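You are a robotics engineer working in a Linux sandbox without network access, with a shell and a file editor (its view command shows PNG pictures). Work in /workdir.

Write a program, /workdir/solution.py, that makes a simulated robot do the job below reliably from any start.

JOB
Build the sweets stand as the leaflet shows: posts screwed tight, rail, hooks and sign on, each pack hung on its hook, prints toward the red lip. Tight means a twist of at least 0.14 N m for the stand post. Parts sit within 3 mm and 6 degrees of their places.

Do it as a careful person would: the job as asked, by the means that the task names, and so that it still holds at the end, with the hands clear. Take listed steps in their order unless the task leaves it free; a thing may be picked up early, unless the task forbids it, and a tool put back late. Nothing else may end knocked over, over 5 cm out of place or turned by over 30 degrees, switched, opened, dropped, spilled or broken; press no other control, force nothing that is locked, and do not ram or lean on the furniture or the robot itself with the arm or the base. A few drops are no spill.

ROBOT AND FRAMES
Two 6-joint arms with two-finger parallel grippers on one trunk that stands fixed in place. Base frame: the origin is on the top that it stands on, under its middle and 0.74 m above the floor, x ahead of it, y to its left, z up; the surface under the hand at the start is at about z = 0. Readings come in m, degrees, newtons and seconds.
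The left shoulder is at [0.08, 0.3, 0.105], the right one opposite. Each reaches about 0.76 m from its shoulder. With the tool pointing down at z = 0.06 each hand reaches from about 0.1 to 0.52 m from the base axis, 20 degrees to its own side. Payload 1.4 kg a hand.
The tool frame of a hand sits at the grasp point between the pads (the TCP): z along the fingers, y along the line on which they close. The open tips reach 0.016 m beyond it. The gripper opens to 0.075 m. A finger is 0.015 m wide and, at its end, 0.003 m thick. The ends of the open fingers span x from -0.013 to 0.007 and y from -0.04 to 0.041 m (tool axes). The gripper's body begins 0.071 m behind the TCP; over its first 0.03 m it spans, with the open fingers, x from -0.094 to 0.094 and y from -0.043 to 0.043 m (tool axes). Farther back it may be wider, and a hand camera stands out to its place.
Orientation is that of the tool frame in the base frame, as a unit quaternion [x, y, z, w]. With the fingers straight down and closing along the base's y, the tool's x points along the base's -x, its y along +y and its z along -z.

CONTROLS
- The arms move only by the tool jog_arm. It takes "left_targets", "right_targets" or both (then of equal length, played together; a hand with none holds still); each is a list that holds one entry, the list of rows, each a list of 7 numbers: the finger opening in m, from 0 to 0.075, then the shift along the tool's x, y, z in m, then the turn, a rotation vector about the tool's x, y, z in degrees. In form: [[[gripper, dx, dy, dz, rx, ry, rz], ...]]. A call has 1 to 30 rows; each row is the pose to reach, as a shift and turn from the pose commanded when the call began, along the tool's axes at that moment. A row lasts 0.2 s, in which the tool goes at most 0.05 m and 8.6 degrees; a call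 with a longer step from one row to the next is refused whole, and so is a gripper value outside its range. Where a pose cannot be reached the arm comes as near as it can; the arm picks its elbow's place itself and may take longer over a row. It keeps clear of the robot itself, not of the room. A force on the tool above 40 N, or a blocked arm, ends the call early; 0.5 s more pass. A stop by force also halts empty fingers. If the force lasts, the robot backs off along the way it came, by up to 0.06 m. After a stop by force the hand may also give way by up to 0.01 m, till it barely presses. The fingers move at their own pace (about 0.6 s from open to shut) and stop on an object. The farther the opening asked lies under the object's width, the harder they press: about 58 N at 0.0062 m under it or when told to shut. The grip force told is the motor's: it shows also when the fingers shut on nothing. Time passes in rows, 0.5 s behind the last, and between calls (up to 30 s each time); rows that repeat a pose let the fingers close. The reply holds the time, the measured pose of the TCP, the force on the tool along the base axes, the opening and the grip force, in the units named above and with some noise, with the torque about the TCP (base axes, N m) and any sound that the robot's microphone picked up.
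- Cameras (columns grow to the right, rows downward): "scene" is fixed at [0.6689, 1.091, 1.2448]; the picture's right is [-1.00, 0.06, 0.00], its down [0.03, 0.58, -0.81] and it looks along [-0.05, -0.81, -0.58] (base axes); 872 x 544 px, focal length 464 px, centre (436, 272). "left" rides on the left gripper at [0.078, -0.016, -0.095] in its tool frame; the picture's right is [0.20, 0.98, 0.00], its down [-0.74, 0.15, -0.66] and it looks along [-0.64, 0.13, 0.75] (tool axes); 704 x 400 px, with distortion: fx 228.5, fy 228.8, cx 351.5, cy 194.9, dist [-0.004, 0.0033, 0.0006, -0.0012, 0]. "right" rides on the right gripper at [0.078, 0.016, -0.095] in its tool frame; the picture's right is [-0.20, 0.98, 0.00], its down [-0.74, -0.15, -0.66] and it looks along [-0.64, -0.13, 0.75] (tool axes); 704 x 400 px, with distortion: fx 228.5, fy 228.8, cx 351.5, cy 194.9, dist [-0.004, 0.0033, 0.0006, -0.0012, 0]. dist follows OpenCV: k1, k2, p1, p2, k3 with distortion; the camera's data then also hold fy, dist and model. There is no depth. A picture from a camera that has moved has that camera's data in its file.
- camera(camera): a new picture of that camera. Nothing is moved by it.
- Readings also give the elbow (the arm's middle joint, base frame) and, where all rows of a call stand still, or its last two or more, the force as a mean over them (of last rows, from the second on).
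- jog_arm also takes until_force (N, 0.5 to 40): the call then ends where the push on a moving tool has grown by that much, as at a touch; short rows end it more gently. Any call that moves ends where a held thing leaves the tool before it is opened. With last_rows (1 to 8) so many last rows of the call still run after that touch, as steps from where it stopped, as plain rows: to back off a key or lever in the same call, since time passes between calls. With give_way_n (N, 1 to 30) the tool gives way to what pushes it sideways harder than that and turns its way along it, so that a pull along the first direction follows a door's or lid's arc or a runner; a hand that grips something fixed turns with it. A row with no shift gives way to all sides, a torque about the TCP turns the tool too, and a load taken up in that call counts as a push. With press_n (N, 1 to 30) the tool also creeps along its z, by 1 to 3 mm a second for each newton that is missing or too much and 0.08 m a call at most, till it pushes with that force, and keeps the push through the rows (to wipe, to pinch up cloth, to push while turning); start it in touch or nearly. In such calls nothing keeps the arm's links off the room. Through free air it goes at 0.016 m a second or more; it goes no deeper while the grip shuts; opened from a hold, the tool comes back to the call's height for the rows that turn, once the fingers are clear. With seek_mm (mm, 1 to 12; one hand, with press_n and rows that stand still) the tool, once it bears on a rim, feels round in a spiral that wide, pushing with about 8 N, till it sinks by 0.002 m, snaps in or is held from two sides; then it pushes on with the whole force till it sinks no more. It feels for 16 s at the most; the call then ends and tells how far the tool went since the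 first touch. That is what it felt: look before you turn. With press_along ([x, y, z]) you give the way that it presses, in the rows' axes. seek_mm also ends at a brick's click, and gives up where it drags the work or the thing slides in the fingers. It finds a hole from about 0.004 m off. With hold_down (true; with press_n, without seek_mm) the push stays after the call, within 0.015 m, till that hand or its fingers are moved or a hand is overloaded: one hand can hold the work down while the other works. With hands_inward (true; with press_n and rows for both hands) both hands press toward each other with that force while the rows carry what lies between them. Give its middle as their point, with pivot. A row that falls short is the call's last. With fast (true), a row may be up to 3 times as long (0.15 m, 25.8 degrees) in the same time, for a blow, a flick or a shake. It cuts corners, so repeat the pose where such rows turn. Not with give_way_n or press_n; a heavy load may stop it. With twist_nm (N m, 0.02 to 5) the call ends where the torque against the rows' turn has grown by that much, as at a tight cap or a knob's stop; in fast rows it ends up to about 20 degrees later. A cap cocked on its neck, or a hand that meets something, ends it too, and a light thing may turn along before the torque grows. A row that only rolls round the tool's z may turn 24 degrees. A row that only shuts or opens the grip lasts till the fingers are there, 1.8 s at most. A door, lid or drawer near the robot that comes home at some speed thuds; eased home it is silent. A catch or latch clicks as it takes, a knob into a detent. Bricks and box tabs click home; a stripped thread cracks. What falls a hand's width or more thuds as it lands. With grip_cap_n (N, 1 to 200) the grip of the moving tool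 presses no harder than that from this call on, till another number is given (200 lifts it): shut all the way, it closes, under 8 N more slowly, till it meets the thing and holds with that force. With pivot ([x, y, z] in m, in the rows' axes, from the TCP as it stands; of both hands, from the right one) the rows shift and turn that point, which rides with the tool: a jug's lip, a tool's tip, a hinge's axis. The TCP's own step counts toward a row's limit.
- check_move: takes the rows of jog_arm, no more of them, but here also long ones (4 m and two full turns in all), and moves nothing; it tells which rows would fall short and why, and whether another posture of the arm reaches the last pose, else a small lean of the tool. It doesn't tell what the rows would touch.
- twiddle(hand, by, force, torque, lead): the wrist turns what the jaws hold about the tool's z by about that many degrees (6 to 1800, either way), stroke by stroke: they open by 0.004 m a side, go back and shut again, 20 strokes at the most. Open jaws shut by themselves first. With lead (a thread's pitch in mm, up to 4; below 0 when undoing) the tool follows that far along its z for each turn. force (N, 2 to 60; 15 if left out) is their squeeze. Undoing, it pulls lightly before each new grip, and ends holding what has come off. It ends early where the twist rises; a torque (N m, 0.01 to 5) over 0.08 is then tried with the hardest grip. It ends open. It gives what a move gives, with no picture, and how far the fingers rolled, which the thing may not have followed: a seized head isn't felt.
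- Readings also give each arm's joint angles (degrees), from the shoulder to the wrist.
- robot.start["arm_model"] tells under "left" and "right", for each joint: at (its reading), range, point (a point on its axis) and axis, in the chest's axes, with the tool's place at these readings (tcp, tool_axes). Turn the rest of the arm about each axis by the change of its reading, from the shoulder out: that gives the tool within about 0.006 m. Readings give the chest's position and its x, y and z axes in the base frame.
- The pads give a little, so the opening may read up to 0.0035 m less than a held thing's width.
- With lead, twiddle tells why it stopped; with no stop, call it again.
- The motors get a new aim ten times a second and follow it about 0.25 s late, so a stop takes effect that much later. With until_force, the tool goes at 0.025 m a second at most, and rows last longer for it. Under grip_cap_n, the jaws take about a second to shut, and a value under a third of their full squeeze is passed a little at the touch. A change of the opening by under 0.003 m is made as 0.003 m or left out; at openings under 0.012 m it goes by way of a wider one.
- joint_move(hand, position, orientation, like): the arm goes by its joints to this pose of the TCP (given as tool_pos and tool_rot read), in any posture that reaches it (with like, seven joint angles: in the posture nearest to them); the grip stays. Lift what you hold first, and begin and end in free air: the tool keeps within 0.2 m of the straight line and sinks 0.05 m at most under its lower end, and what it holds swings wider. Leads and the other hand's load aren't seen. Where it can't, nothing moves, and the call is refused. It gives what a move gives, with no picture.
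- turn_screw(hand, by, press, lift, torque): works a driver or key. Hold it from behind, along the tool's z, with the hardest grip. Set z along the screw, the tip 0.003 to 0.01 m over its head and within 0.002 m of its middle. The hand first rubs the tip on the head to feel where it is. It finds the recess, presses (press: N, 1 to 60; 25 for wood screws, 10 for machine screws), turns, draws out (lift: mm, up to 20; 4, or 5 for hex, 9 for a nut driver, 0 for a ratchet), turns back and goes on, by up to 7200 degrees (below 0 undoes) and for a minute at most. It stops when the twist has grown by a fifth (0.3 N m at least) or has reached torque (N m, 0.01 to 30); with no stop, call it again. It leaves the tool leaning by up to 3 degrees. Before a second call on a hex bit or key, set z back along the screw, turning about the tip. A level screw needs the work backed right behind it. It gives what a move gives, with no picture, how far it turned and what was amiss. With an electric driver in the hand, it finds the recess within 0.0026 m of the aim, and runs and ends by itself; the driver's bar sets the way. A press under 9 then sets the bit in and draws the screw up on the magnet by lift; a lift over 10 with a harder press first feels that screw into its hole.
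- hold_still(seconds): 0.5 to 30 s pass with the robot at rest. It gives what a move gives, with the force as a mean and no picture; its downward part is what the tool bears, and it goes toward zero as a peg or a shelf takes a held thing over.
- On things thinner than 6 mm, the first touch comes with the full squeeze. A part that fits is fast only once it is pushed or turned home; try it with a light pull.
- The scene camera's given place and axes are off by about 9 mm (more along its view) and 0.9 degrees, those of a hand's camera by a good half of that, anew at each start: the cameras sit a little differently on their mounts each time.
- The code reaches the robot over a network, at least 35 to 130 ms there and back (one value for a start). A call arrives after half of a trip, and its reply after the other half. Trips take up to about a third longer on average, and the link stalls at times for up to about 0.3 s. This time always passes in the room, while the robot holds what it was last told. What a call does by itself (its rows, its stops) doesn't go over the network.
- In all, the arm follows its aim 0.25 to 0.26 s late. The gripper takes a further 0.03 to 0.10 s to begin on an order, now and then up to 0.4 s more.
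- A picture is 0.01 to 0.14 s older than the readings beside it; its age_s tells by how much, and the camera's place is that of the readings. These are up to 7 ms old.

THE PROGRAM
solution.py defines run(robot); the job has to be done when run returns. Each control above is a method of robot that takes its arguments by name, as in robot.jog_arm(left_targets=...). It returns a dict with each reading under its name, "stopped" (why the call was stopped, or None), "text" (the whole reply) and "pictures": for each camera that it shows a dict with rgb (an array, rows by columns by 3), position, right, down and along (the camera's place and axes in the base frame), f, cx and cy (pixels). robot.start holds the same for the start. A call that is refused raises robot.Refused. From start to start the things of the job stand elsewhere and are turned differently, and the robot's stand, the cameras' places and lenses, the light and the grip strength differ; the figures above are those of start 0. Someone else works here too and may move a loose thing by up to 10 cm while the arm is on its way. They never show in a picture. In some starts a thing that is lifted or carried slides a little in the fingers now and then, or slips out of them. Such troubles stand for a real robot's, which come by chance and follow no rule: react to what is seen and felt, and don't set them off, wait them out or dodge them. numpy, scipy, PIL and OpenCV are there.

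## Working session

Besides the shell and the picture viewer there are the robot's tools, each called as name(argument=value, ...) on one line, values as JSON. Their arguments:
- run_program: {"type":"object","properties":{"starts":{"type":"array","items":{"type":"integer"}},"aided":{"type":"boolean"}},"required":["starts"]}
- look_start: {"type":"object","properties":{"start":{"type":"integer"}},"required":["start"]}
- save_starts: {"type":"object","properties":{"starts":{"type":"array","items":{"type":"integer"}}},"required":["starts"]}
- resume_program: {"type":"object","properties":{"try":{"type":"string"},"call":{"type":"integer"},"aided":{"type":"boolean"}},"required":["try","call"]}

Start 0 reads:
time: 0.0
left_tool_pos: [0.3959, 0.2963, 0.1283]
left_tool_rot: [-0.002, 1.0, -0.002, -0.011]
left_force: [-0.2, -0.4, 0.5]
left_wrist_torque: [-0.05, 0.0, -0.01]
left_width: 0.0751
left_finger_force: 0.1
left_joint angles: [0.4, 25.6, 0.0, 72.6, 83.0, 89.8, 0.6]
left_elbow: [0.194, 0.2991, 0.3431]
right_tool_pos: [0.3984, -0.2959, 0.1217]
right_tool_rot: [-0.004, 1.0, 0.004, -0.007]
right_force: [-0.4, -0.2, 0.4]
right_wrist_torque: [0.0, -0.03, 0.01]
right_width: 0.0751
right_finger_force: 0.0
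right_joint angles: [0.4, 25.6, 0.0, 74.1, 81.2, 89.5, -0.1]
right_elbow: [0.1939, -0.2991, 0.343]
chest position: [-0.0002, -0.0001, 0.1049]
chest axes: [[1.0, 0.0, 0.0], [0.0, 1.0, 0.0], [0.0, 0.0, 1.0]]
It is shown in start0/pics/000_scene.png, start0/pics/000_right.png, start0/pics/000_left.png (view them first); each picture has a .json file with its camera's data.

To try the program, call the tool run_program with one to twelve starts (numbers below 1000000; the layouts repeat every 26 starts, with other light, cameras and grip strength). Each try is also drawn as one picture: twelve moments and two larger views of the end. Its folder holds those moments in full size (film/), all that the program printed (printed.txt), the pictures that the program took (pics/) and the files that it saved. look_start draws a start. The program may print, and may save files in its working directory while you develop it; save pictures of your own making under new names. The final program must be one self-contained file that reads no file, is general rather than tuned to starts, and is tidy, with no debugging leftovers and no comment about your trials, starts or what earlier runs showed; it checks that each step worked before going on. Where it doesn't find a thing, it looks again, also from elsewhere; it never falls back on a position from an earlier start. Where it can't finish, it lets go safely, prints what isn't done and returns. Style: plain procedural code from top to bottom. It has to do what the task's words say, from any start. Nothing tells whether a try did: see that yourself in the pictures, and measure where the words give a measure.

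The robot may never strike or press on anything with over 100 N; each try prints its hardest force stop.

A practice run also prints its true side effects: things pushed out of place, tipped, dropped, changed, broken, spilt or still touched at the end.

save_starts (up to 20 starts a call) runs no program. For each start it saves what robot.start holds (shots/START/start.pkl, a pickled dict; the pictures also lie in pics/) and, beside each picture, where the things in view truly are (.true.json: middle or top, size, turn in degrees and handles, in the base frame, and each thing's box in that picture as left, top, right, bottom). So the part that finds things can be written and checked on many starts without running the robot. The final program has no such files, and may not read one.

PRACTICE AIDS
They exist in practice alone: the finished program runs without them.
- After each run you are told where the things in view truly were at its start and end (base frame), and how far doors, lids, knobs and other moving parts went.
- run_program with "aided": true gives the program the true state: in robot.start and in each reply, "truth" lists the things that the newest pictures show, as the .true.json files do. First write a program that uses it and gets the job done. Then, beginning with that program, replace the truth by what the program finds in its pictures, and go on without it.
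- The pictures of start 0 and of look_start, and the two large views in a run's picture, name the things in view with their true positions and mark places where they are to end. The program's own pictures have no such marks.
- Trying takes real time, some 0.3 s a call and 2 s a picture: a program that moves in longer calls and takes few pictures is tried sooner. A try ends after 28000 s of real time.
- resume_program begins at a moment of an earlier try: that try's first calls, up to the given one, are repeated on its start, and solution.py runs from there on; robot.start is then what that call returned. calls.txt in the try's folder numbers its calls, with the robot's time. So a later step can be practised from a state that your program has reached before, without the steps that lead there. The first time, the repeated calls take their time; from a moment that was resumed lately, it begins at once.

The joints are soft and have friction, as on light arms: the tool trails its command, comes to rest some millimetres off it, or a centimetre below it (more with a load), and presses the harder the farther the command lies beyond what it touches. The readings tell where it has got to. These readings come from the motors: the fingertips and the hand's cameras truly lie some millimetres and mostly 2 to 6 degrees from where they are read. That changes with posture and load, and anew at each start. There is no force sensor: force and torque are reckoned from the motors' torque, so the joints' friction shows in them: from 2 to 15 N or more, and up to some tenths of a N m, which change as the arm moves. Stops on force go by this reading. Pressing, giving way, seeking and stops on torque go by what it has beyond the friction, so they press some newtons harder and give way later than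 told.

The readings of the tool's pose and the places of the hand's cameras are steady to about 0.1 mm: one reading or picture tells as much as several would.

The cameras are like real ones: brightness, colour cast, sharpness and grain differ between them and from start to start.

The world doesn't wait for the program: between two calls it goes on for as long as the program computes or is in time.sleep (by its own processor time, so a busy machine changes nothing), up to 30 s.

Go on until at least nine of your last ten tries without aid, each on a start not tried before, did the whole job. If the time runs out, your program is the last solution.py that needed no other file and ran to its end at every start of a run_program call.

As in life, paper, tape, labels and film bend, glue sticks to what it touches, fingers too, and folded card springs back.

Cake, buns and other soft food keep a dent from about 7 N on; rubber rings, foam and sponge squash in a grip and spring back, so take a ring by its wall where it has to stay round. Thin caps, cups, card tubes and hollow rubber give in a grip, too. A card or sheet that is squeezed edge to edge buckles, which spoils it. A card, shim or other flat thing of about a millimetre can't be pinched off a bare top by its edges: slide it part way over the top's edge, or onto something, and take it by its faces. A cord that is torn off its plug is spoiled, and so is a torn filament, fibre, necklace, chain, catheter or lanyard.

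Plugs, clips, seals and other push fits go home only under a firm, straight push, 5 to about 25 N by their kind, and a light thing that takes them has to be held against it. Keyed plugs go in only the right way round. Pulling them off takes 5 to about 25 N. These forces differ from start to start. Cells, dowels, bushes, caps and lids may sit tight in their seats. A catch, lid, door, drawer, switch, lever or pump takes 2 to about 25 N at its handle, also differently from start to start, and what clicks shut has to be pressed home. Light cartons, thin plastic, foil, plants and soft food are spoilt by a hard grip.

```bash
cd /workdir; ls -la . start0 start0/pics; cat start0/pics/*.json; nproc; free -g; python3 -c "import cv2, scipy, numpy; print(cv2.__version__, scipy.__version__, numpy.__version__)"
```

```text
.:
total 16
drwxr-xr-x  4 agent agent 4096 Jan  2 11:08 .
drwxr-xr-x 22 root  root  4096 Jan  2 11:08 ..
drwxr-xr-x  2 agent agent 4096 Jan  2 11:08 pics
drwxr-xr-x  3 agent agent 4096 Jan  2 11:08 start0

start0:
total 12
drwxr-xr-x 3 agent agent 4096 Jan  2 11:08 .
drwxr-xr-x 4 agent agent 4096 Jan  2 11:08 ..
drwxr-xr-x 2 agent agent 4096 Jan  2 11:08 pics

start0/pics:
total 1556
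drwxr-xr-x 2 agent agent   4096 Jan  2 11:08 .
drwxr-xr-x 3 agent agent   4096 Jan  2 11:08 ..
-rw-r--r-- 1 agent agent    275 Jan  1  1970 000_left.json
-rw-r--r-- 1 agent agent 348421 Jan  1  1970 000_left.png
-rw-r--r-- 1 agent agent    278 Jan  1  1970 000_right.json
-rw-r--r-- 1 agent agent 409186 Jan  1  1970 000_right.png
-rw-r--r-- 1 agent agent    196 Jan  1  1970 000_scene.json
-rw-r--r-- 1 agent agent 807430 Jan  1  1970 000_scene.png
{"position": [0.3199, 0.2795, 0.2234], "right": [-0.2071, 0.9783, 0.0011], "down": [0.7518, 0.1585, 0.6401], "along": [0.626, 0.1333, -0.7684], "f": 228.5, "cx": 351.5, "cy": 194.9, "fy": 228.8, "dist": [-0.004, 0.0033, 0.0006, -0.0012, 0], "model": "radial", "age_s": 0.034}{"position": [0.3216, -0.2803, 0.2171], "right": [0.1928, 0.9812, 0.0047], "down": [0.7494, -0.1504, 0.6448], "along": [0.6334, -0.1208, -0.7643], "f": 228.5, "cx": 351.5, "cy": 194.9, "fy": 228.8, "dist": [-0.004, 0.0033, 0.0006, -0.0012, 0], "model": "radial", "age_s": 0.045}{"position": [0.6689, 1.091, 1.2448], "right": [-0.9983, 0.0577, 0.0], "down": [0.0336, 0.5813, -0.813], "along": [-0.0469, -0.8116, -0.5823], "f": 464.3, "cx": 436.0, "cy": 272.0, "age_s": 0.043}2
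               total        used        free      shared  buff/cache   available
Mem:               3           0           3           0           0           3
Swap:              0           0           0
4.12.0 1.16.1 2.3.5
```

View /workdir/start0/pics/000_scene.png

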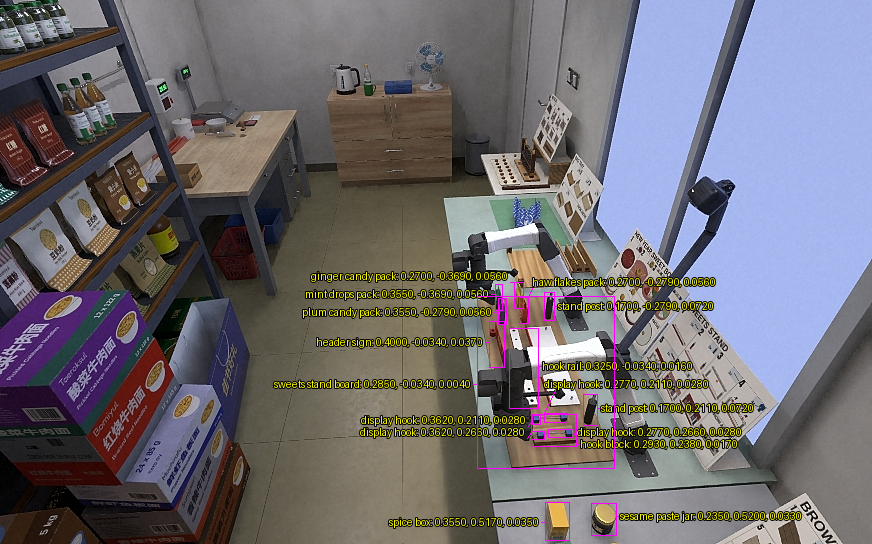

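View /workdir/start0/pics/000_right.png

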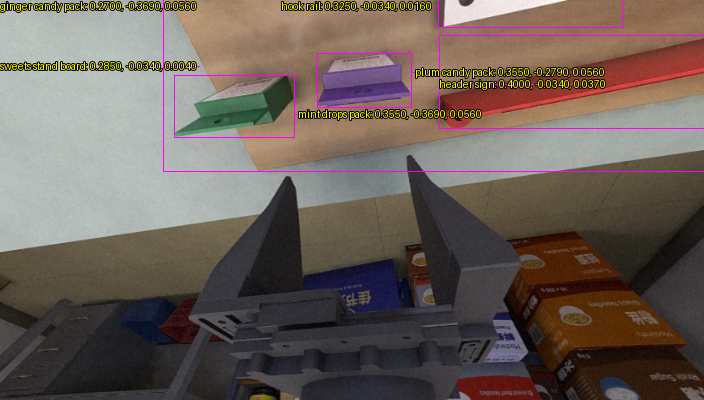

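View /workdir/start0/pics/000_left.png

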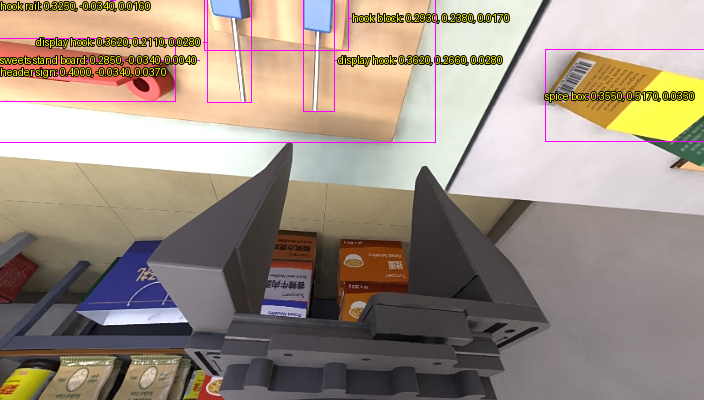

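save_starts(starts=[0,1,2,3,4,5,6,7,8,9,10,11,12,13,14,15,16,17,18,19])

```text
shots/0: start.pkl, pics/000_scene.true.json, pics/000_right.true.json, pics/000_left.true.json
shots/1: start.pkl, pics/000_scene.true.json, pics/000_right.true.json, pics/000_left.true.json
shots/2: start.pkl, pics/000_scene.true.json, pics/000_right.true.json, pics/000_left.true.json
shots/3: start.pkl, pics/000_scene.true.json, pics/000_right.true.json, pics/000_left.true.json
shots/4: start.pkl, pics/000_scene.true.json, pics/000_right.true.json, pics/000_left.true.json
shots/5: start.pkl, pics/000_scene.true.json, pics/000_right.true.json, pics/000_left.true.json
shots/6: start.pkl, pics/000_scene.true.json, pics/000_right.true.json, pics/000_left.true.json
shots/7: start.pkl, pics/000_scene.true.json, pics/000_right.true.json, pics/000_left.true.json
shots/8: start.pkl, pics/000_scene.true.json, pics/000_right.true.json, pics/000_left.true.json
shots/9: start.pkl, pics/000_scene.true.json, pics/000_right.true.json, pics/000_left.true.json
shots/10: start.pkl, pics/000_scene.true.json, pics/000_right.true.json, pics/000_left.true.json
shots/11: start.pkl, pics/000_scene.true.json, pics/000_right.true.json, pics/000_left.true.json
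shots/12: start.pkl, pics/000_scene.true.json, pics/000_right.true.json, pics/000_left.true.json
shots/13: start.pkl, pics/000_scene.true.json, pics/000_right.true.json, pics/000_left.true.json
shots/14: start.pkl, pics/000_scene.true.json, pics/000_right.true.json, pics/000_left.true.json
shots/15: start.pkl, pics/000_scene.true.json, pics/000_right.true.json, pics/000_left.true.json
shots/16: start.pkl, pics/000_scene.true.json, pics/000_right.true.json, pics/000_left.true.json
shots/17: start.pkl, pics/000_scene.true.json, pics/000_right.true.json, pics/000_left.true.json
shots/18: start.pkl, pics/000_scene.true.json, pics/000_right.true.json, pics/000_left.true.json
shots/19: start.pkl, pics/000_scene.true.json, pics/000_right.true.json, pics/000_left.true.json
```

look_start(start=1)

```text
time: 0.0
left_tool_pos: [0.3972, 0.2953, 0.1295]
left_tool_rot: [0.0, 1.0, -0.003, -0.008]
left_force: [0.0, -0.2, 0.2]
left_wrist_torque: [0.0, -0.02, -0.02]
left_width: 0.0751
left_finger_force: 0.0
left_joint angles: [0.5, 25.6, 0.0, 72.2, 83.1, 89.6, 0.6]
left_elbow: [0.194, 0.299, 0.3431]
right_tool_pos: [0.394, -0.2988, 0.1269]
right_tool_rot: [0.005, 1.0, 0.003, -0.012]
right_force: [-0.7, -0.4, -0.3]
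right_wrist_torque: [0.02, 0.01, -0.01]
right_width: 0.0751
right_finger_force: 0.1
right_joint angles: [-0.1, 25.3, 0.0, 73.4, 82.7, 89.6, 0.6]
right_elbow: [0.1932, -0.2999, 0.344]
chest position: [-0.0001, -0.0, 0.1049]
chest axes: [[1.0, 0.0, 0.0], [0.0, 1.0, 0.0], [0.0, 0.0, 1.0]]
pictures: runs/002_start1/pics/000_scene.png, runs/002_start1/pics/000_right.png, runs/002_start1/pics/000_left.png
```

```bash
cd /workdir; ls -R shots/0 runs; cat shots/0/pics/000_scene.true.json; echo; cat shots/0/pics/000_left.true.json; echo; python3 -c "
import pickle
s=pickle.load(open('shots/0/start.pkl','rb'))
for k,v in s.items():
    if k=='pictures':
        for c,p in v.items(): print(c,{a:(b if a!='rgb' else b.shape) for a,b in p.items()})
    else: print(k,v)
"
```

```text
runs:
002_start1

runs/002_start1:
pics

runs/002_start1/pics:
000_left.json
000_left.png
000_right.json
000_right.png
000_scene.json
000_scene.png

shots/0:
pics
start.pkl

shots/0/pics:
000_left.json
000_left.png
000_left.true.json
000_right.json
000_right.png
000_right.true.json
000_scene.json
000_scene.png
000_scene.true.json
{"time_s": 0.0, "things": [{"name": "hook rail", "centre": [0.325, -0.034, 0.016], "size": [0.36, 0.03, 0.016], "yaw": 89.0, "tilt": 0, "foot_top_z": [0.008, 0.024], "box": [509, 328, 538, 408]}, {"name": "header sign", "centre": [0.4, -0.034, 0.037], "size": [0.356, 0.026, 0.058], "yaw": 91.0, "tilt": 0, "foot_top_z": [0.008, 0.066], "box": [489, 321, 504, 367]}, {"name": "display hook", "centre": [0.362, 0.211, 0.028], "size": [0.018, 0.072, 0.033], "yaw": 90.0, "tilt": 0, "foot_top_z": [0.011, 0.044], "box": [532, 415, 540, 424]}, {"name": "haw flakes pack", "centre": [0.27, -0.279, 0.056], "size": [0.05, 0.02, 0.095], "yaw": 94.0, "tilt": 0, "foot_top_z": [0.008, 0.103], "box":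 [519, 297, 528, 323]}, {"name": "display hook", "centre": [0.362, 0.266, 0.028], "size": [0.018, 0.072, 0.033], "yaw": 90.0, "tilt": 0, "foot_top_z": [0.011, 0.044], "box": [531, 431, 544, 439]}, {"name": "mint drops pack", "centre": [0.355, -0.369, 0.056], "size": [0.05, 0.02, 0.095], "yaw": 87.0, "tilt": 0, "foot_top_z": [0.008, 0.103], "box": [495, 284, 502, 310]}, {"name": "display hook", "centre": [0.277, 0.211, 0.028], "size": [0.018, 0.072, 0.033], "yaw": 90.0, "tilt": 0, "foot_top_z": [0.011, 0.044], "box": [544, 413, 567, 422]}, {"name": "ginger candy pack", "centre": [0.27, -0.369, 0.056], "size": [0.05, 0.02, 0.095], "yaw": 92.0, "tilt": 0, "foot_top_z": [0.008, 0.103], "box": [514, 282, 523, 308]}, {"name": "display hook", "centre": [0.277, 0.266, 0.028], "size": [0.018, 0.072, 0.033], "yaw": 90.0, "tilt": 0, "foot_top_z": [0.011, 0.044], "box": [548, 429, 573, 437]}, {"name": "plum candy pack", "centre": [0.355, -0.279, 0.056], "size": [0.05, 0.02, 0.095], "yaw": 85.0, "tilt": 0, "foot_top_z": [0.008, 0.103], "box": [498, 298, 506, 324]}, {"name": "stand post", "centre": [0.17, -0.279, 0.072], "size": [0.026, 0.026, 0.128], "yaw": 91.0, "tilt": 0, "foot_top_z": [0.008, 0.136], "box": [544, 292, 554, 320]}, {"name": "stand post", "centre": [0.17, 0.211, 0.072], "size": [0.026, 0.026, 0.128], "yaw": 90.0, "tilt": 0, "foot_top_z": [0.008, 0.136], "box": [583, 394, 597, 425]}, {"name": "hook block", "centre": [0.293, 0.238, 0.017], "size": [0.091, 0.125, 0.018], "yaw": 90.0, "tilt": 0, "foot_top_z": [0.008, 0.026], "box": [531, 414, 576, 446]}, {"name": "spice box", "centre": [0.355, 0.517, 0.035], "size": [0.062, 0.04, 0.07], "yaw": 87.0, "tilt": 0, "foot_top_z": [0.0, 0.07], "box": [545, 502, 569, 540]}, {"name": "sesame paste jar", "centre": [0.235, 0.52, 0.033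], "size": [0.052, 0.052, 0.066], "yaw": 94.0, "tilt": 0, "foot_top_z": [0.0, 0.066], "box": [591, 503, 616, 535]}, {"name": "sweets stand board", "centre": [0.285, -0.034, 0.004], "size": [0.76, 0.3, 0.008], "yaw": 90.0, "tilt": 0, "foot_top_z": [0.0, 0.008], "box": [477, 296, 614, 468]}]}
{"time_s": 0.0, "things": [{"name": "hook rail", "centre": [0.325, -0.034, 0.016], "size": [0.36, 0.03, 0.016], "yaw": 89.0, "tilt": 0, "foot_top_z": [0.008, 0.024], "box": [82, -14, 148, -3]}, {"name": "header sign", "centre": [0.4, -0.034, 0.037], "size": [0.356, 0.026, 0.058], "yaw": 91.0, "tilt": 0, "foot_top_z": [0.008, 0.066], "box": [-24, 38, 175, 101]}, {"name": "display hook", "centre": [0.362, 0.211, 0.028], "size": [0.018, 0.072, 0.033], "yaw": 90.0, "tilt": 0, "foot_top_z": [0.011, 0.044], "box": [207, -12, 251, 102]}, {"name": "haw flakes pack", "centre": [0.27, -0.279, 0.056], "size": [0.05, 0.02, 0.095], "yaw": 94.0, "tilt": 0, "foot_top_z": [0.008, 0.103]}, {"name": "display hook", "centre": [0.362, 0.266, 0.028], "size": [0.018, 0.072, 0.033], "yaw": 90.0, "tilt": 0, "foot_top_z": [0.011, 0.044], "box": [303, -7, 334, 111]}, {"name": "mint drops pack", "centre": [0.355, -0.369, 0.056], "size": [0.05, 0.02, 0.095], "yaw": 87.0, "tilt": 0, "foot_top_z": [0.008, 0.103]}, {"name": "display hook", "centre": [0.277, 0.211, 0.028], "size": [0.018, 0.072, 0.033], "yaw": 90.0, "tilt": 0, "foot_top_z": [0.011, 0.044]}, {"name": "ginger candy pack", "centre": [0.27, -0.369, 0.056], "size": [0.05, 0.02, 0.095], "yaw": 92.0, "tilt": 0, "foot_top_z": [0.008, 0.103]}, {"name": "display hook", "centre": [0.277, 0.266, 0.028], "size": [0.018, 0.072, 0.033], "yaw": 90.0, "tilt": 0, "foot_top_z": [0.011, 0.044]}, {"name": "plum candy pack", "centre": [0.355, -0.279, 0.056], "size": [0.05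, 0.02, 0.095], "yaw": 85.0, "tilt": 0, "foot_top_z": [0.008, 0.103]}, {"name": "stand post", "centre": [0.17, -0.279, 0.072], "size": [0.026, 0.026, 0.128], "yaw": 91.0, "tilt": 0, "foot_top_z": [0.008, 0.136]}, {"name": "stand post", "centre": [0.17, 0.211, 0.072], "size": [0.026, 0.026, 0.128], "yaw": 90.0, "tilt": 0, "foot_top_z": [0.008, 0.136]}, {"name": "hook block", "centre": [0.293, 0.238, 0.017], "size": [0.091, 0.125, 0.018], "yaw": 90.0, "tilt": 0, "foot_top_z": [0.008, 0.026], "box": [204, -12, 348, 50]}, {"name": "spice box", "centre": [0.355, 0.517, 0.035], "size": [0.062, 0.04, 0.07], "yaw": 87.0, "tilt": 0, "foot_top_z": [0.0, 0.07], "box": [545, 49, 722, 141]}, {"name": "sesame paste jar", "centre": [0.235, 0.52, 0.033], "size": [0.052, 0.052, 0.066], "yaw": 94.0, "tilt": 0, "foot_top_z": [0.0, 0.066]}, {"name": "sweets stand board", "centre": [0.285, -0.034, 0.004], "size": [0.76, 0.3, 0.008], "yaw": 90.0, "tilt": 0, "foot_top_z": [0.0, 0.008], "box": [-26, -17, 435, 142]}]}
stopped None
text time: 0.0
left_tool_pos: [0.3959, 0.2963, 0.1283]
left_tool_rot: [-0.002, 1.0, -0.002, -0.011]
left_force: [-0.2, -0.4, 0.5]
left_wrist_torque: [-0.05, 0.0, -0.01]
left_width: 0.0751
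left_finger_force: 0.1
left_joint angles: [0.4, 25.6, 0.0, 72.6, 83.0, 89.8, 0.6]
left_elbow: [0.194, 0.2991, 0.3431]
right_tool_pos: [0.3984, -0.2959, 0.1217]
right_tool_rot: [-0.004, 1.0, 0.004, -0.007]
right_force: [-0.4, -0.2, 0.4]
right_wrist_torque: [0.0, -0.03, 0.01]
right_width: 0.0751
right_finger_force: 0.0
right_joint angles: [0.4, 25.6, 0.0, 74.1, 81.2, 89.5, -0.1]
right_elbow: [0.1939, -0.2991, 0.343]
chest position: [-0.0002, -0.0001, 0.1049]
chest axes: [[1.0, 0.0, 0.0], [0.0, 1.0, 0.0], [0.0, 0.0, 1.0]]
time 0.0
left_tool_pos [0.3959, 0.2963, 0.1283]
left_tool_rot [-0.002, 1.0, -0.002, -0.011]
left_force [-0.2, -0.4, 0.5]
left_wrist_torque [-0.05, 0.0, -0.01]
left_width 0.0751
left_finger_force 0.1
left_joint angles [0.4, 25.6, 0.0, 72.6, 83.0, 89.8, 0.6]
left_elbow [0.194, 0.2991, 0.3431]
right_tool_pos [0.3984, -0.2959, 0.1217]
right_tool_rot [-0.004, 1.0, 0.004, -0.007]
right_force [-0.4, -0.2, 0.4]
right_wrist_torque [0.0, -0.03, 0.01]
right_width 0.0751
right_finger_force 0.0
right_joint angles [0.4, 25.6, 0.0, 74.1, 81.2, 89.5, -0.1]
right_elbow [0.1939, -0.2991, 0.343]
chest position [-0.0002, -0.0001, 0.1049]
chest axes [[1.0, 0.0, 0.0], [0.0, 1.0, 0.0], [0.0, 0.0, 1.0]]
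scene {'position': array([0.6689, 1.091 , 1.2448]), 'right': array([-0.9983,  0.0577,  0.    ]), 'down': array([ 0.0336,  0.5813, -0.813 ]), 'along': array([-0.0469, -0.8116, -0.5823]), 'f': 464.3, 'cx': 436.0, 'cy': 272.0, 'age_s': 0.043, 'rgb': (544, 872, 3)}
right {'position': array([ 0.3216, -0.2803,  0.2171]), 'right': array([0.1928, 0.9812, 0.0047]), 'down': array([ 0.7494, -0.1504,  0.6448]), 'along': array([ 0.6334, -0.1208, -0.7643]), 'f': 228.5, 'cx': 351.5, 'cy': 194.9, 'fy': 228.8, 'dist': array([-0.004 ,  0.0033,  0.0006, -0.0012,  0.    ]), 'model': 'radial', 'age_s': 0.045, 'rgb': (400, 704, 3)}
left {'position': array([0.3199, 0.2795, 0.2234]), 'right': array([-0.2071,  0.9783,  0.0011]), 'down': array([0.7518, 0.1585, 0.6401]), 'along': array([ 0.626 ,  0.1333, -0.7684]), 'f': 228.5, 'cx': 351.5, 'cy': 194.9, 'fy': 228.8, 'dist': array([-0.004 ,  0.0033,  0.0006, -0.0012,  0.    ]), 'model': 'radial', 'age_s': 0.034, 'rgb': (400, 704, 3)}
arm_model {'left': {'at': [0.45, 25.56, 0.0, 72.64, 83.0, 89.81, 0.61], 'range': [[-148.0, 173.0], [-88.0, 118.0], [0.0, 0.0], [2.0, 175.0], [-88.0, 88.0], [2.0, 178.0], [-118.0, 118.0]], 'point': [[0.06, 0.3, -0.0409], [0.08, 0.2998, 0.0], [0.08, 0.2998, 0.0], [0.1939, 0.2989, 0.2382], [0.445, 0.297, 0.2626], [0.4829, 0.2967, 0.1878], [0.4427, 0.2969, 0.1533]], 'axis': [[0.0, 0.0, -1.0], [0.0078, 1.0, 0.0], [0.0, 0.0, 0.0], [0.0078, 1.0, 0.0], [0.0078, 1.0, 0.0], [0.9998, -0.0078, -0.021], [0.021, 0.0032, 0.9998]], 'slides': [False, False, False, False, False, False, False], 'tcp': [0.3959, 0.2963, 0.0233], 'tool_axes': [[-0.9998, -0.0029, 0.021], [-0.003, 1.0, -0.0032], [-0.021, -0.0032, -0.9998]]}, 'right': {'at': [0.45, 25.57, 0.0, 74.06, 81.16, 89.54, -0.06], 'range': [[-148.0, 173.0], [-88.0, 118.0], [0.0, 0.0], [2.0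, 175.0], [-88.0, 88.0], [2.0, 178.0], [-118.0, 118.0]], 'point': [[0.06, -0.3, -0.0409], [0.08, -0.2998, 0.0], [0.08, -0.2998, 0.0], [0.194, -0.2989, 0.2382], [0.4455, -0.297, 0.2564], [0.484, -0.2967, 0.1818], [0.444, -0.2967, 0.1471]], 'axis': [[0.0, 0.0, 1.0], [-0.0078, 1.0, 0.0], [0.0, 0.0, 0.0], [-0.0078, 1.0, 0.0], [-0.0078, 1.0, 0.0], [-0.9999, -0.0078, 0.0138], [-0.0138, 0.0079, -0.9999]], 'slides': [False, False, False, False, False, False, False], 'tcp': [0.3982, -0.2961, 0.0167], 'tool_axes': [[-0.9999, -0.0088, 0.0138], [-0.0087, 0.9999, 0.008], [-0.0138, 0.0079, -0.9999]]}}
```

View /workdir/runs/002_start1/pics/000_scene.png

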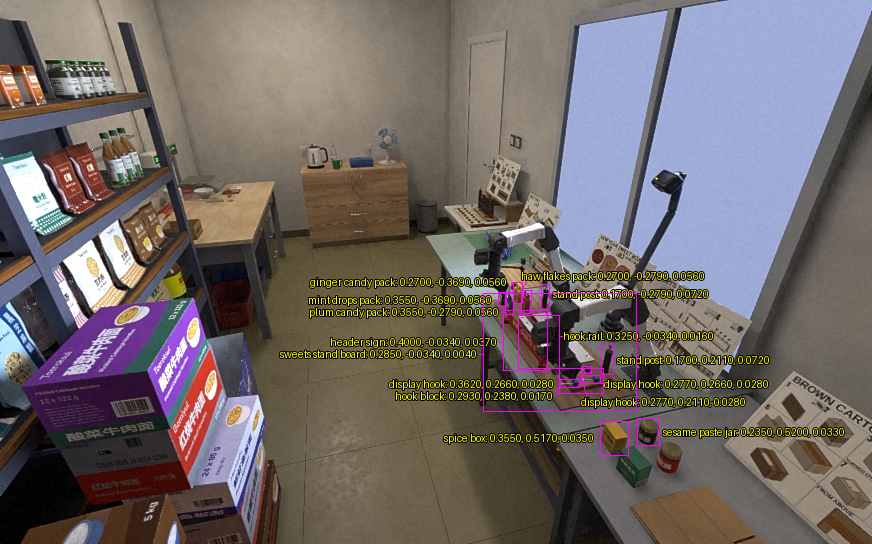

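```bash
cd /workdir; python3 -c "
import json,pickle
for s in range(20):
    t=json.load(open(f'shots/{s}/pics/000_scene.true.json'))['things']
    st=pickle.load(open(f'shots/{s}/start.pkl','rb'))
    print(s, st['pictures']['scene']['position'], st['pictures']['scene']['f'], st['pictures']['left']['f'], st['pictures']['left']['rgb'].shape, st['left_tool_pos'], st['right_tool_pos'])
    print('   ', '; '.join(f\"{x['name'][:12]} {x['centre'][0]:.3f},{x['centre'][1]:.3f},{x['yaw']:.0f}\" for x in t))
"
```

```text
0 [0.6689 1.091  1.2448] 464.3 228.5 (400, 704, 3) [0.3959, 0.2963, 0.1283] [0.3984, -0.2959, 0.1217]
    hook rail 0.325,-0.034,89; header sign 0.400,-0.034,91; display hook 0.362,0.211,90; haw flakes p 0.270,-0.279,94; display hook 0.362,0.266,90; mint drops p 0.355,-0.369,87; display hook 0.277,0.211,90; ginger candy 0.270,-0.369,92; display hook 0.277,0.266,90; plum candy p 0.355,-0.279,85; stand post 0.170,-0.279,91; stand post 0.170,0.211,90; hook block 0.293,0.238,90; spice box 0.355,0.517,87; sesame paste 0.235,0.520,94; sweets stand 0.285,-0.034,90
1 [1.093  1.2455 1.0546] 410.5 228.5 (400, 704, 3) [0.3972, 0.2953, 0.1295] [0.394, -0.2988, 0.1269]
    hook rail 0.325,-0.034,89; header sign 0.400,-0.034,91; display hook 0.362,0.211,90; haw flakes p 0.270,-0.279,94; display hook 0.362,0.266,90; mint drops p 0.355,-0.369,87; display hook 0.277,0.211,90; ginger candy 0.270,-0.369,92; display hook 0.277,0.266,90; plum candy p 0.355,-0.279,85; stand post 0.170,-0.279,90; stand post 0.170,0.211,90; hook block 0.293,0.238,90; spice box 0.355,0.517,87; sesame paste 0.235,0.520,94; sweets stand 0.285,-0.034,90
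2 [1.4791 1.2606 0.9792] 410.2 228.5 (400, 704, 3) [0.398, 0.2953, 0.1236] [0.3976, -0.2963, 0.1058]
    hook rail 0.325,-0.034,89; header sign 0.400,-0.034,91; display hook 0.362,0.211,90; haw flakes p 0.270,-0.279,94; display hook 0.362,0.266,90; mint drops p 0.355,-0.369,87; ginger candy 0.270,-0.369,92; display hook 0.277,0.266,90; plum candy p 0.355,-0.279,85; stand post 0.170,-0.279,89; stand post 0.170,0.211,90; hook block 0.293,0.238,90; spice box 0.355,0.517,87; sesame paste 0.235,0.520,94; sweets stand 0.285,-0.034,90; stand foot 0.225,-0.034,90
3 [1.1887 1.0505 1.4835] 747.3 228.5 (400, 704, 3) [0.3952, 0.2961, 0.1281] [0.3971, -0.2958, 0.1254]
    hook rail 0.325,-0.034,89; header sign 0.400,-0.034,91; display hook 0.362,0.211,90; haw flakes p 0.270,-0.279,94; display hook 0.362,0.266,90; mint drops p 0.355,-0.369,87; display hook 0.277,0.211,90; ginger candy 0.270,-0.369,92; display hook 0.277,0.266,90; plum candy p 0.355,-0.279,85; stand post 0.170,-0.279,90; stand post 0.170,0.211,90; hook block 0.293,0.238,90; spice box 0.355,0.517,87; sesame paste 0.235,0.520,94; sweets stand 0.285,-0.034,90
4 [0.7251 0.9242 1.5981] 747.3 228.5 (400, 704, 3) [0.3968, 0.2961, 0.1253] [0.3966, -0.2953, 0.1257]
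    hook rail 0.325,-0.034,89; header sign 0.400,-0.034,91; display hook 0.362,0.211,90; haw flakes p 0.270,-0.279,94; display hook 0.362,0.266,90; mint drops p 0.355,-0.369,87; display hook 0.277,0.211,90; ginger candy 0.270,-0.369,92; display hook 0.277,0.266,90; plum candy p 0.355,-0.279,85; stand post 0.170,-0.279,90; stand post 0.170,0.211,90; hook block 0.293,0.238,90; spice box 0.355,0.517,87; sesame paste 0.235,0.520,94; sweets stand 0.285,-0.034,90
5 [0.6236 1.1158 1.1739] 480.3 228.5 (400, 704, 3) [0.3967, 0.2954, 0.1254] [0.3981, -0.2958, 0.1207]
    hook rail 0.325,-0.034,89; header sign 0.400,-0.034,91; display hook 0.362,0.211,90; haw flakes p 0.270,-0.279,94; display hook 0.362,0.266,90; mint drops p 0.355,-0.369,87; display hook 0.277,0.211,90; ginger candy 0.270,-0.369,92; display hook 0.277,0.266,90; plum candy p 0.355,-0.279,85; stand post 0.170,-0.279,89; stand post 0.170,0.211,90; hook block 0.293,0.239,90; spice box 0.355,0.517,87; sesame paste 0.235,0.520,94; sweets stand 0.285,-0.034,90
6 [0.7118 0.9519 1.5231] 747.3 228.5 (400, 704, 3) [0.3942, 0.2959, 0.1299] [0.3948, -0.2954, 0.1243]
    hook rail 0.325,-0.034,89; header sign 0.400,-0.034,91; display hook 0.362,0.211,90; haw flakes p 0.270,-0.279,94; display hook 0.362,0.266,90; mint drops p 0.355,-0.369,87; display hook 0.277,0.211,90; ginger candy 0.270,-0.369,92; display hook 0.277,0.266,90; plum candy p 0.355,-0.279,85; stand post 0.170,-0.279,90; stand post 0.170,0.211,90; hook block 0.293,0.238,90; spice box 0.355,0.517,87; sesame paste 0.235,0.520,94; sweets stand 0.285,-0.034,90
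7 [0.7946 1.1871 1.2107] 444.7 228.5 (400, 704, 3) [0.3965, 0.2961, 0.1197] [0.397, -0.2962, 0.1248]
    hook rail 0.325,-0.034,89; header sign 0.400,-0.034,91; display hook 0.362,0.211,90; haw flakes p 0.270,-0.279,94; display hook 0.362,0.266,90; mint drops p 0.355,-0.369,87; display hook 0.277,0.211,90; ginger candy 0.270,-0.369,92; display hook 0.277,0.266,90; plum candy p 0.355,-0.279,85; stand post 0.170,-0.279,90; stand post 0.170,0.211,90; hook block 0.293,0.239,90; spice box 0.355,0.517,87; sesame paste 0.235,0.520,94; sweets stand 0.285,-0.034,90
8 [0.6727 1.2281 0.872 ] 466.1 228.5 (400, 704, 3) [0.3966, 0.2961, 0.125] [0.3969, -0.2958, 0.1244]
    hook rail 0.325,-0.034,89; header sign 0.400,-0.034,91; display hook 0.362,0.211,90; display hook 0.362,0.266,90; mint drops p 0.355,-0.369,87; display hook 0.277,0.211,90; ginger candy 0.270,-0.369,92; display hook 0.277,0.266,90; plum candy p 0.355,-0.279,85; stand post 0.170,0.211,90; hook block 0.293,0.238,90; spice box 0.355,0.517,87; sesame paste 0.235,0.520,94; sweets stand 0.285,-0.034,90; stand foot 0.225,-0.034,90; tea box 0.365,0.620,96
9 [1.0074 1.2451 0.966 ] 412.4 228.5 (400, 704, 3) [0.3963, 0.2955, 0.1281] [0.3982, -0.2955, 0.1228]
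    hook rail 0.325,-0.034,89; header sign 0.400,-0.034,91; display hook 0.362,0.211,90; haw flakes p 0.270,-0.279,94; display hook 0.362,0.266,90; mint drops p 0.355,-0.369,87; display hook 0.277,0.211,90; ginger candy 0.270,-0.369,92; display hook 0.277,0.266,90; plum candy p 0.355,-0.279,85; stand post 0.170,-0.279,91; stand post 0.170,0.211,90; hook block 0.293,0.238,90; spice box 0.355,0.517,87; sesame paste 0.235,0.520,94; sweets stand 0.285,-0.034,90
10 [1.4662 1.1981 1.1164] 400.2 228.5 (400, 704, 3) [0.3984, 0.2958, 0.1293] [0.3952, -0.2965, 0.1245]
    hook rail 0.325,-0.034,89; header sign 0.400,-0.034,91; display hook 0.362,0.211,90; haw flakes p 0.270,-0.279,94; display hook 0.362,0.266,90; mint drops p 0.355,-0.369,87; ginger candy 0.270,-0.369,92; display hook 0.277,0.266,90; plum candy p 0.355,-0.279,85; stand post 0.170,-0.279,90; stand post 0.170,0.211,90; hook block 0.293,0.238,90; spice box 0.355,0.517,87; sesame paste 0.235,0.520,94; sweets stand 0.285,-0.034,90; stand foot 0.225,-0.034,90
11 [0.8467 1.2489 1.0148] 462.5 228.5 (400, 704, 3) [0.3969, 0.2959, 0.1291] [0.3958, -0.2962, 0.124]
    hook rail 0.325,-0.034,89; header sign 0.400,-0.034,91; display hook 0.362,0.211,90; haw flakes p 0.270,-0.279,94; display hook 0.362,0.266,90; mint drops p 0.355,-0.369,87; display hook 0.277,0.211,90; ginger candy 0.270,-0.369,92; display hook 0.277,0.266,90; plum candy p 0.355,-0.279,85; stand post 0.170,-0.279,90; stand post 0.170,0.211,90; hook block 0.293,0.238,90; spice box 0.355,0.517,87; sesame paste 0.235,0.520,94; sweets stand 0.285,-0.034,90
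12 [0.5886 1.2154 0.9128] 482.1 228.5 (400, 704, 3) [0.3981, 0.2959, 0.125] [0.3967, -0.2957, 0.1174]
    hook rail 0.325,-0.034,89; header sign 0.400,-0.034,91; display hook 0.362,0.211,90; display hook 0.362,0.266,90; mint drops p 0.355,-0.369,87; display hook 0.277,0.211,90; ginger candy 0.270,-0.369,92; display hook 0.277,0.266,90; plum candy p 0.355,-0.279,85; stand post 0.170,0.211,90; hook block 0.293,0.238,90; spice box 0.355,0.517,87; sesame paste 0.235,0.520,94; sweets stand 0.285,-0.034,90; stand foot 0.225,-0.034,90; tea box 0.365,0.620,96
13 [ 1.9725 -3.3663  0.7274] 687.9 228.5 (400, 704, 3) [0.3973, 0.2954, 0.1299] [0.3942, -0.2955, 0.1257]
    hook rail 0.325,-0.034,89; header sign 0.400,-0.034,91; display hook 0.362,0.211,90; haw flakes p 0.270,-0.279,94; display hook 0.362,0.266,90; mint drops p 0.355,-0.369,87; ginger candy 0.270,-0.369,92; plum candy p 0.355,-0.279,85; stand post 0.170,-0.279,90; hook block 0.293,0.238,90; spice box 0.355,0.517,87; sesame paste 0.235,0.520,94; sweets stand 0.285,-0.034,90; stand foot 0.225,-0.034,90; tea box 0.365,0.620,96; chilli paste 0.245,0.620,86
14 [-0.0989 -0.0221  0.6105] 349.4 228.5 (400, 704, 3) [0.3984, 0.296, 0.129] [0.3943, -0.2959, 0.1243]
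    hook rail 0.325,-0.034,89; header sign 0.400,-0.034,91; display hook 0.362,0.211,90; haw flakes p 0.270,-0.279,94; display hook 0.362,0.266,90; mint drops p 0.355,-0.369,87; display hook 0.277,0.211,90; ginger candy 0.270,-0.369,92; display hook 0.277,0.266,90; plum candy p 0.355,-0.279,85; stand post 0.170,-0.279,90; stand post 0.170,0.211,90; hook block 0.293,0.238,90; spice box 0.355,0.517,87; sesame paste 0.235,0.520,94; sweets stand 0.285,-0.034,90
15 [-0.0846 -0.0054  0.6199] 428.5 228.5 (400, 704, 3) [0.3975, 0.2964, 0.1221] [0.3946, -0.2959, 0.1235]
    hook rail 0.325,-0.034,89; header sign 0.400,-0.034,91; display hook 0.362,0.211,90; haw flakes p 0.270,-0.279,94; display hook 0.362,0.266,90; mint drops p 0.355,-0.369,87; display hook 0.277,0.211,90; ginger candy 0.270,-0.369,92; display hook 0.277,0.266,90; plum candy p 0.355,-0.279,85; stand post 0.170,-0.279,90; stand post 0.170,0.211,90; hook block 0.293,0.239,90; spice box 0.355,0.517,87; sesame paste 0.235,0.520,94; sweets stand 0.285,-0.034,90
16 [0.6151 1.2186 0.8863] 476.7 228.5 (400, 704, 3) [0.3967, 0.2957, 0.1287] [0.3974, -0.2954, 0.125]
    hook rail 0.325,-0.034,89; header sign 0.400,-0.034,91; display hook 0.362,0.211,90; display hook 0.362,0.266,90; mint drops p 0.355,-0.369,87; display hook 0.277,0.211,90; ginger candy 0.270,-0.369,92; display hook 0.277,0.266,90; plum candy p 0.355,-0.279,85; stand post 0.170,0.211,90; hook block 0.293,0.238,90; spice box 0.355,0.517,87; sesame paste 0.235,0.520,94; sweets stand 0.285,-0.034,90; stand foot 0.225,-0.034,90; tea box 0.365,0.620,96
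17 [1.4482 1.2408 0.9965] 407.9 228.5 (400, 704, 3) [0.397, 0.2957, 0.125] [0.396, -0.2954, 0.1257]
    hook rail 0.325,-0.034,89; header sign 0.400,-0.034,91; display hook 0.362,0.211,90; haw flakes p 0.270,-0.279,94; display hook 0.362,0.266,90; mint drops p 0.355,-0.369,87; ginger candy 0.270,-0.369,92; display hook 0.277,0.266,90; plum candy p 0.355,-0.279,85; stand post 0.170,-0.279,90; stand post 0.170,0.211,90; hook block 0.293,0.238,90; spice box 0.355,0.517,87; sesame paste 0.235,0.520,94; sweets stand 0.285,-0.034,90; stand foot 0.225,-0.034,90
18 [ 2.2036 -2.732   1.2028] 660.2 228.5 (400, 704, 3) [0.3982, 0.2955, 0.1251] [0.3966, -0.296, 0.1213]
    hook rail 0.325,-0.034,89; header sign 0.400,-0.034,91; display hook 0.362,0.211,90; haw flakes p 0.270,-0.279,94; display hook 0.362,0.266,90; mint drops p 0.355,-0.369,87; ginger candy 0.270,-0.369,92; display hook 0.277,0.266,90; plum candy p 0.355,-0.279,85; stand post 0.170,-0.279,90; stand post 0.170,0.211,90; hook block 0.293,0.238,90; spice box 0.355,0.517,87; sesame paste 0.235,0.520,94; sweets stand 0.285,-0.034,90; stand foot 0.225,-0.034,90
19 [0.7695 1.2019 1.1019] 437.9 228.5 (400, 704, 3) [0.3971, 0.2958, 0.1256] [0.3975, -0.296, 0.1273]
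    hook rail 0.325,-0.034,89; header sign 0.400,-0.034,91; display hook 0.362,0.211,90; haw flakes p 0.270,-0.279,94; display hook 0.362,0.266,90; mint drops p 0.355,-0.369,87; display hook 0.277,0.211,90; ginger candy 0.270,-0.369,92; display hook 0.277,0.266,90; plum candy p 0.355,-0.279,85; stand post 0.170,-0.279,92; stand post 0.170,0.211,90; hook block 0.293,0.238,90; spice box 0.355,0.517,87; sesame paste 0.235,0.520,94; sweets stand 0.285,-0.034,90
```

```bash
cd /workdir; mkdir -p v; python3 -c "
import cv2,pickle,numpy as np
st=pickle.load(open('shots/0/start.pkl','rb'))
im=st['pictures']['scene']['rgb'][200:500,430:800,::-1]
cv2.imwrite('v/a.png',cv2.resize(im,None,fx=4,fy=4,interpolation=cv2.INTER_CUBIC))
"
```

```text
(no output)
```

View /workdir/v/a.png

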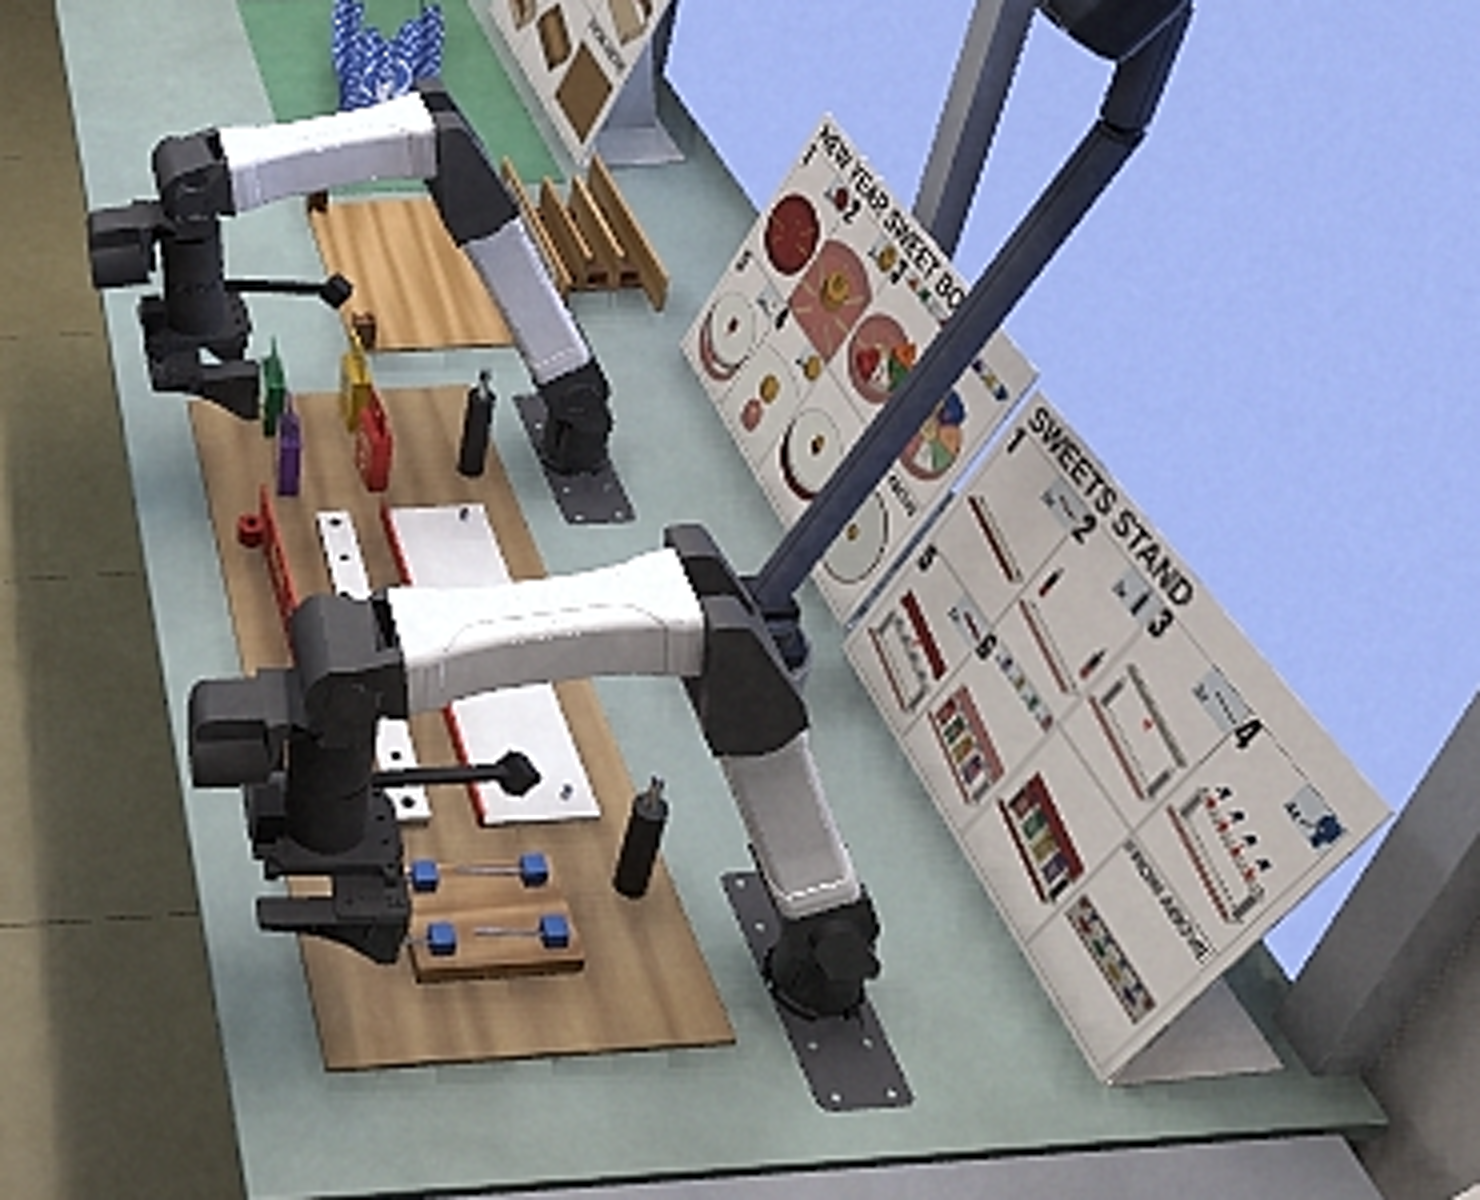

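save_starts(starts=[20,21,22,23,24,25,26,27,28,100,1000,5003,77777,123456,999999])

```text
shots/20: start.pkl, pics/000_scene.true.json, pics/000_right.true.json, pics/000_left.true.json
shots/21: start.pkl, pics/000_scene.true.json, pics/000_right.true.json, pics/000_left.true.json
shots/22: start.pkl, pics/000_scene.true.json, pics/000_right.true.json, pics/000_left.true.json
shots/23: start.pkl, pics/000_scene.true.json, pics/000_right.true.json, pics/000_left.true.json
shots/24: start.pkl, pics/000_scene.true.json, pics/000_right.true.json, pics/000_left.true.json
shots/25: start.pkl, pics/000_scene.true.json, pics/000_right.true.json, pics/000_left.true.json
shots/26: start.pkl, pics/000_scene.true.json, pics/000_right.true.json, pics/000_left.true.json
shots/27: start.pkl, pics/000_scene.true.json, pics/000_right.true.json, pics/000_left.true.json
shots/28: start.pkl, pics/000_scene.true.json, pics/000_right.true.json, pics/000_left.true.json
shots/100: start.pkl, pics/000_scene.true.json, pics/000_right.true.json, pics/000_left.true.json
shots/1000: start.pkl, pics/000_scene.true.json, pics/000_right.true.json, pics/000_left.true.json
shots/5003: start.pkl, pics/000_scene.true.json, pics/000_right.true.json, pics/000_left.true.json
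shots/77777: start.pkl, pics/000_scene.true.json, pics/000_right.true.json, pics/000_left.true.json
shots/123456: start.pkl, pics/000_scene.true.json, pics/000_right.true.json, pics/000_left.true.json
shots/999999: start.pkl, pics/000_scene.true.json, pics/000_right.true.json, pics/000_left.true.json
```

look_start(start=15)

```text
time: 0.0
left_tool_pos: [0.3975, 0.2964, 0.1221]
left_tool_rot: [-0.001, 1.0, -0.002, -0.006]
left_force: [-0.3, -0.5, -1.0]
left_wrist_torque: [0.02, 0.05, 0.02]
left_width: 0.075
left_finger_force: 0.0
left_joint angles: [0.4, 25.4, 0.0, 74.2, 81.1, 89.8, 0.5]
left_elbow: [0.1931, 0.2991, 0.3441]
right_tool_pos: [0.3946, -0.2959, 0.1235]
right_tool_rot: [0.001, 1.0, 0.003, -0.016]
right_force: [0.3, 0.0, 0.0]
right_wrist_torque: [0.01, 0.02, 0.0]
right_width: 0.075
right_finger_force: 0.1
right_joint angles: [0.4, 25.8, 0.0, 73.5, 82.5, 89.7, 0.5]
right_elbow: [0.1951, -0.2989, 0.3431]
chest position: [0.0, 0.0, 0.105]
chest axes: [[1.0, 0.0, 0.0], [0.0, 1.0, 0.0], [0.0, 0.0, 1.0]]
head pan, tilt: [-4.1, 58.1]
pictures: runs/004_start15/pics/000_scene.png, runs/004_start15/pics/000_right.png, runs/004_start15/pics/000_left.png
```

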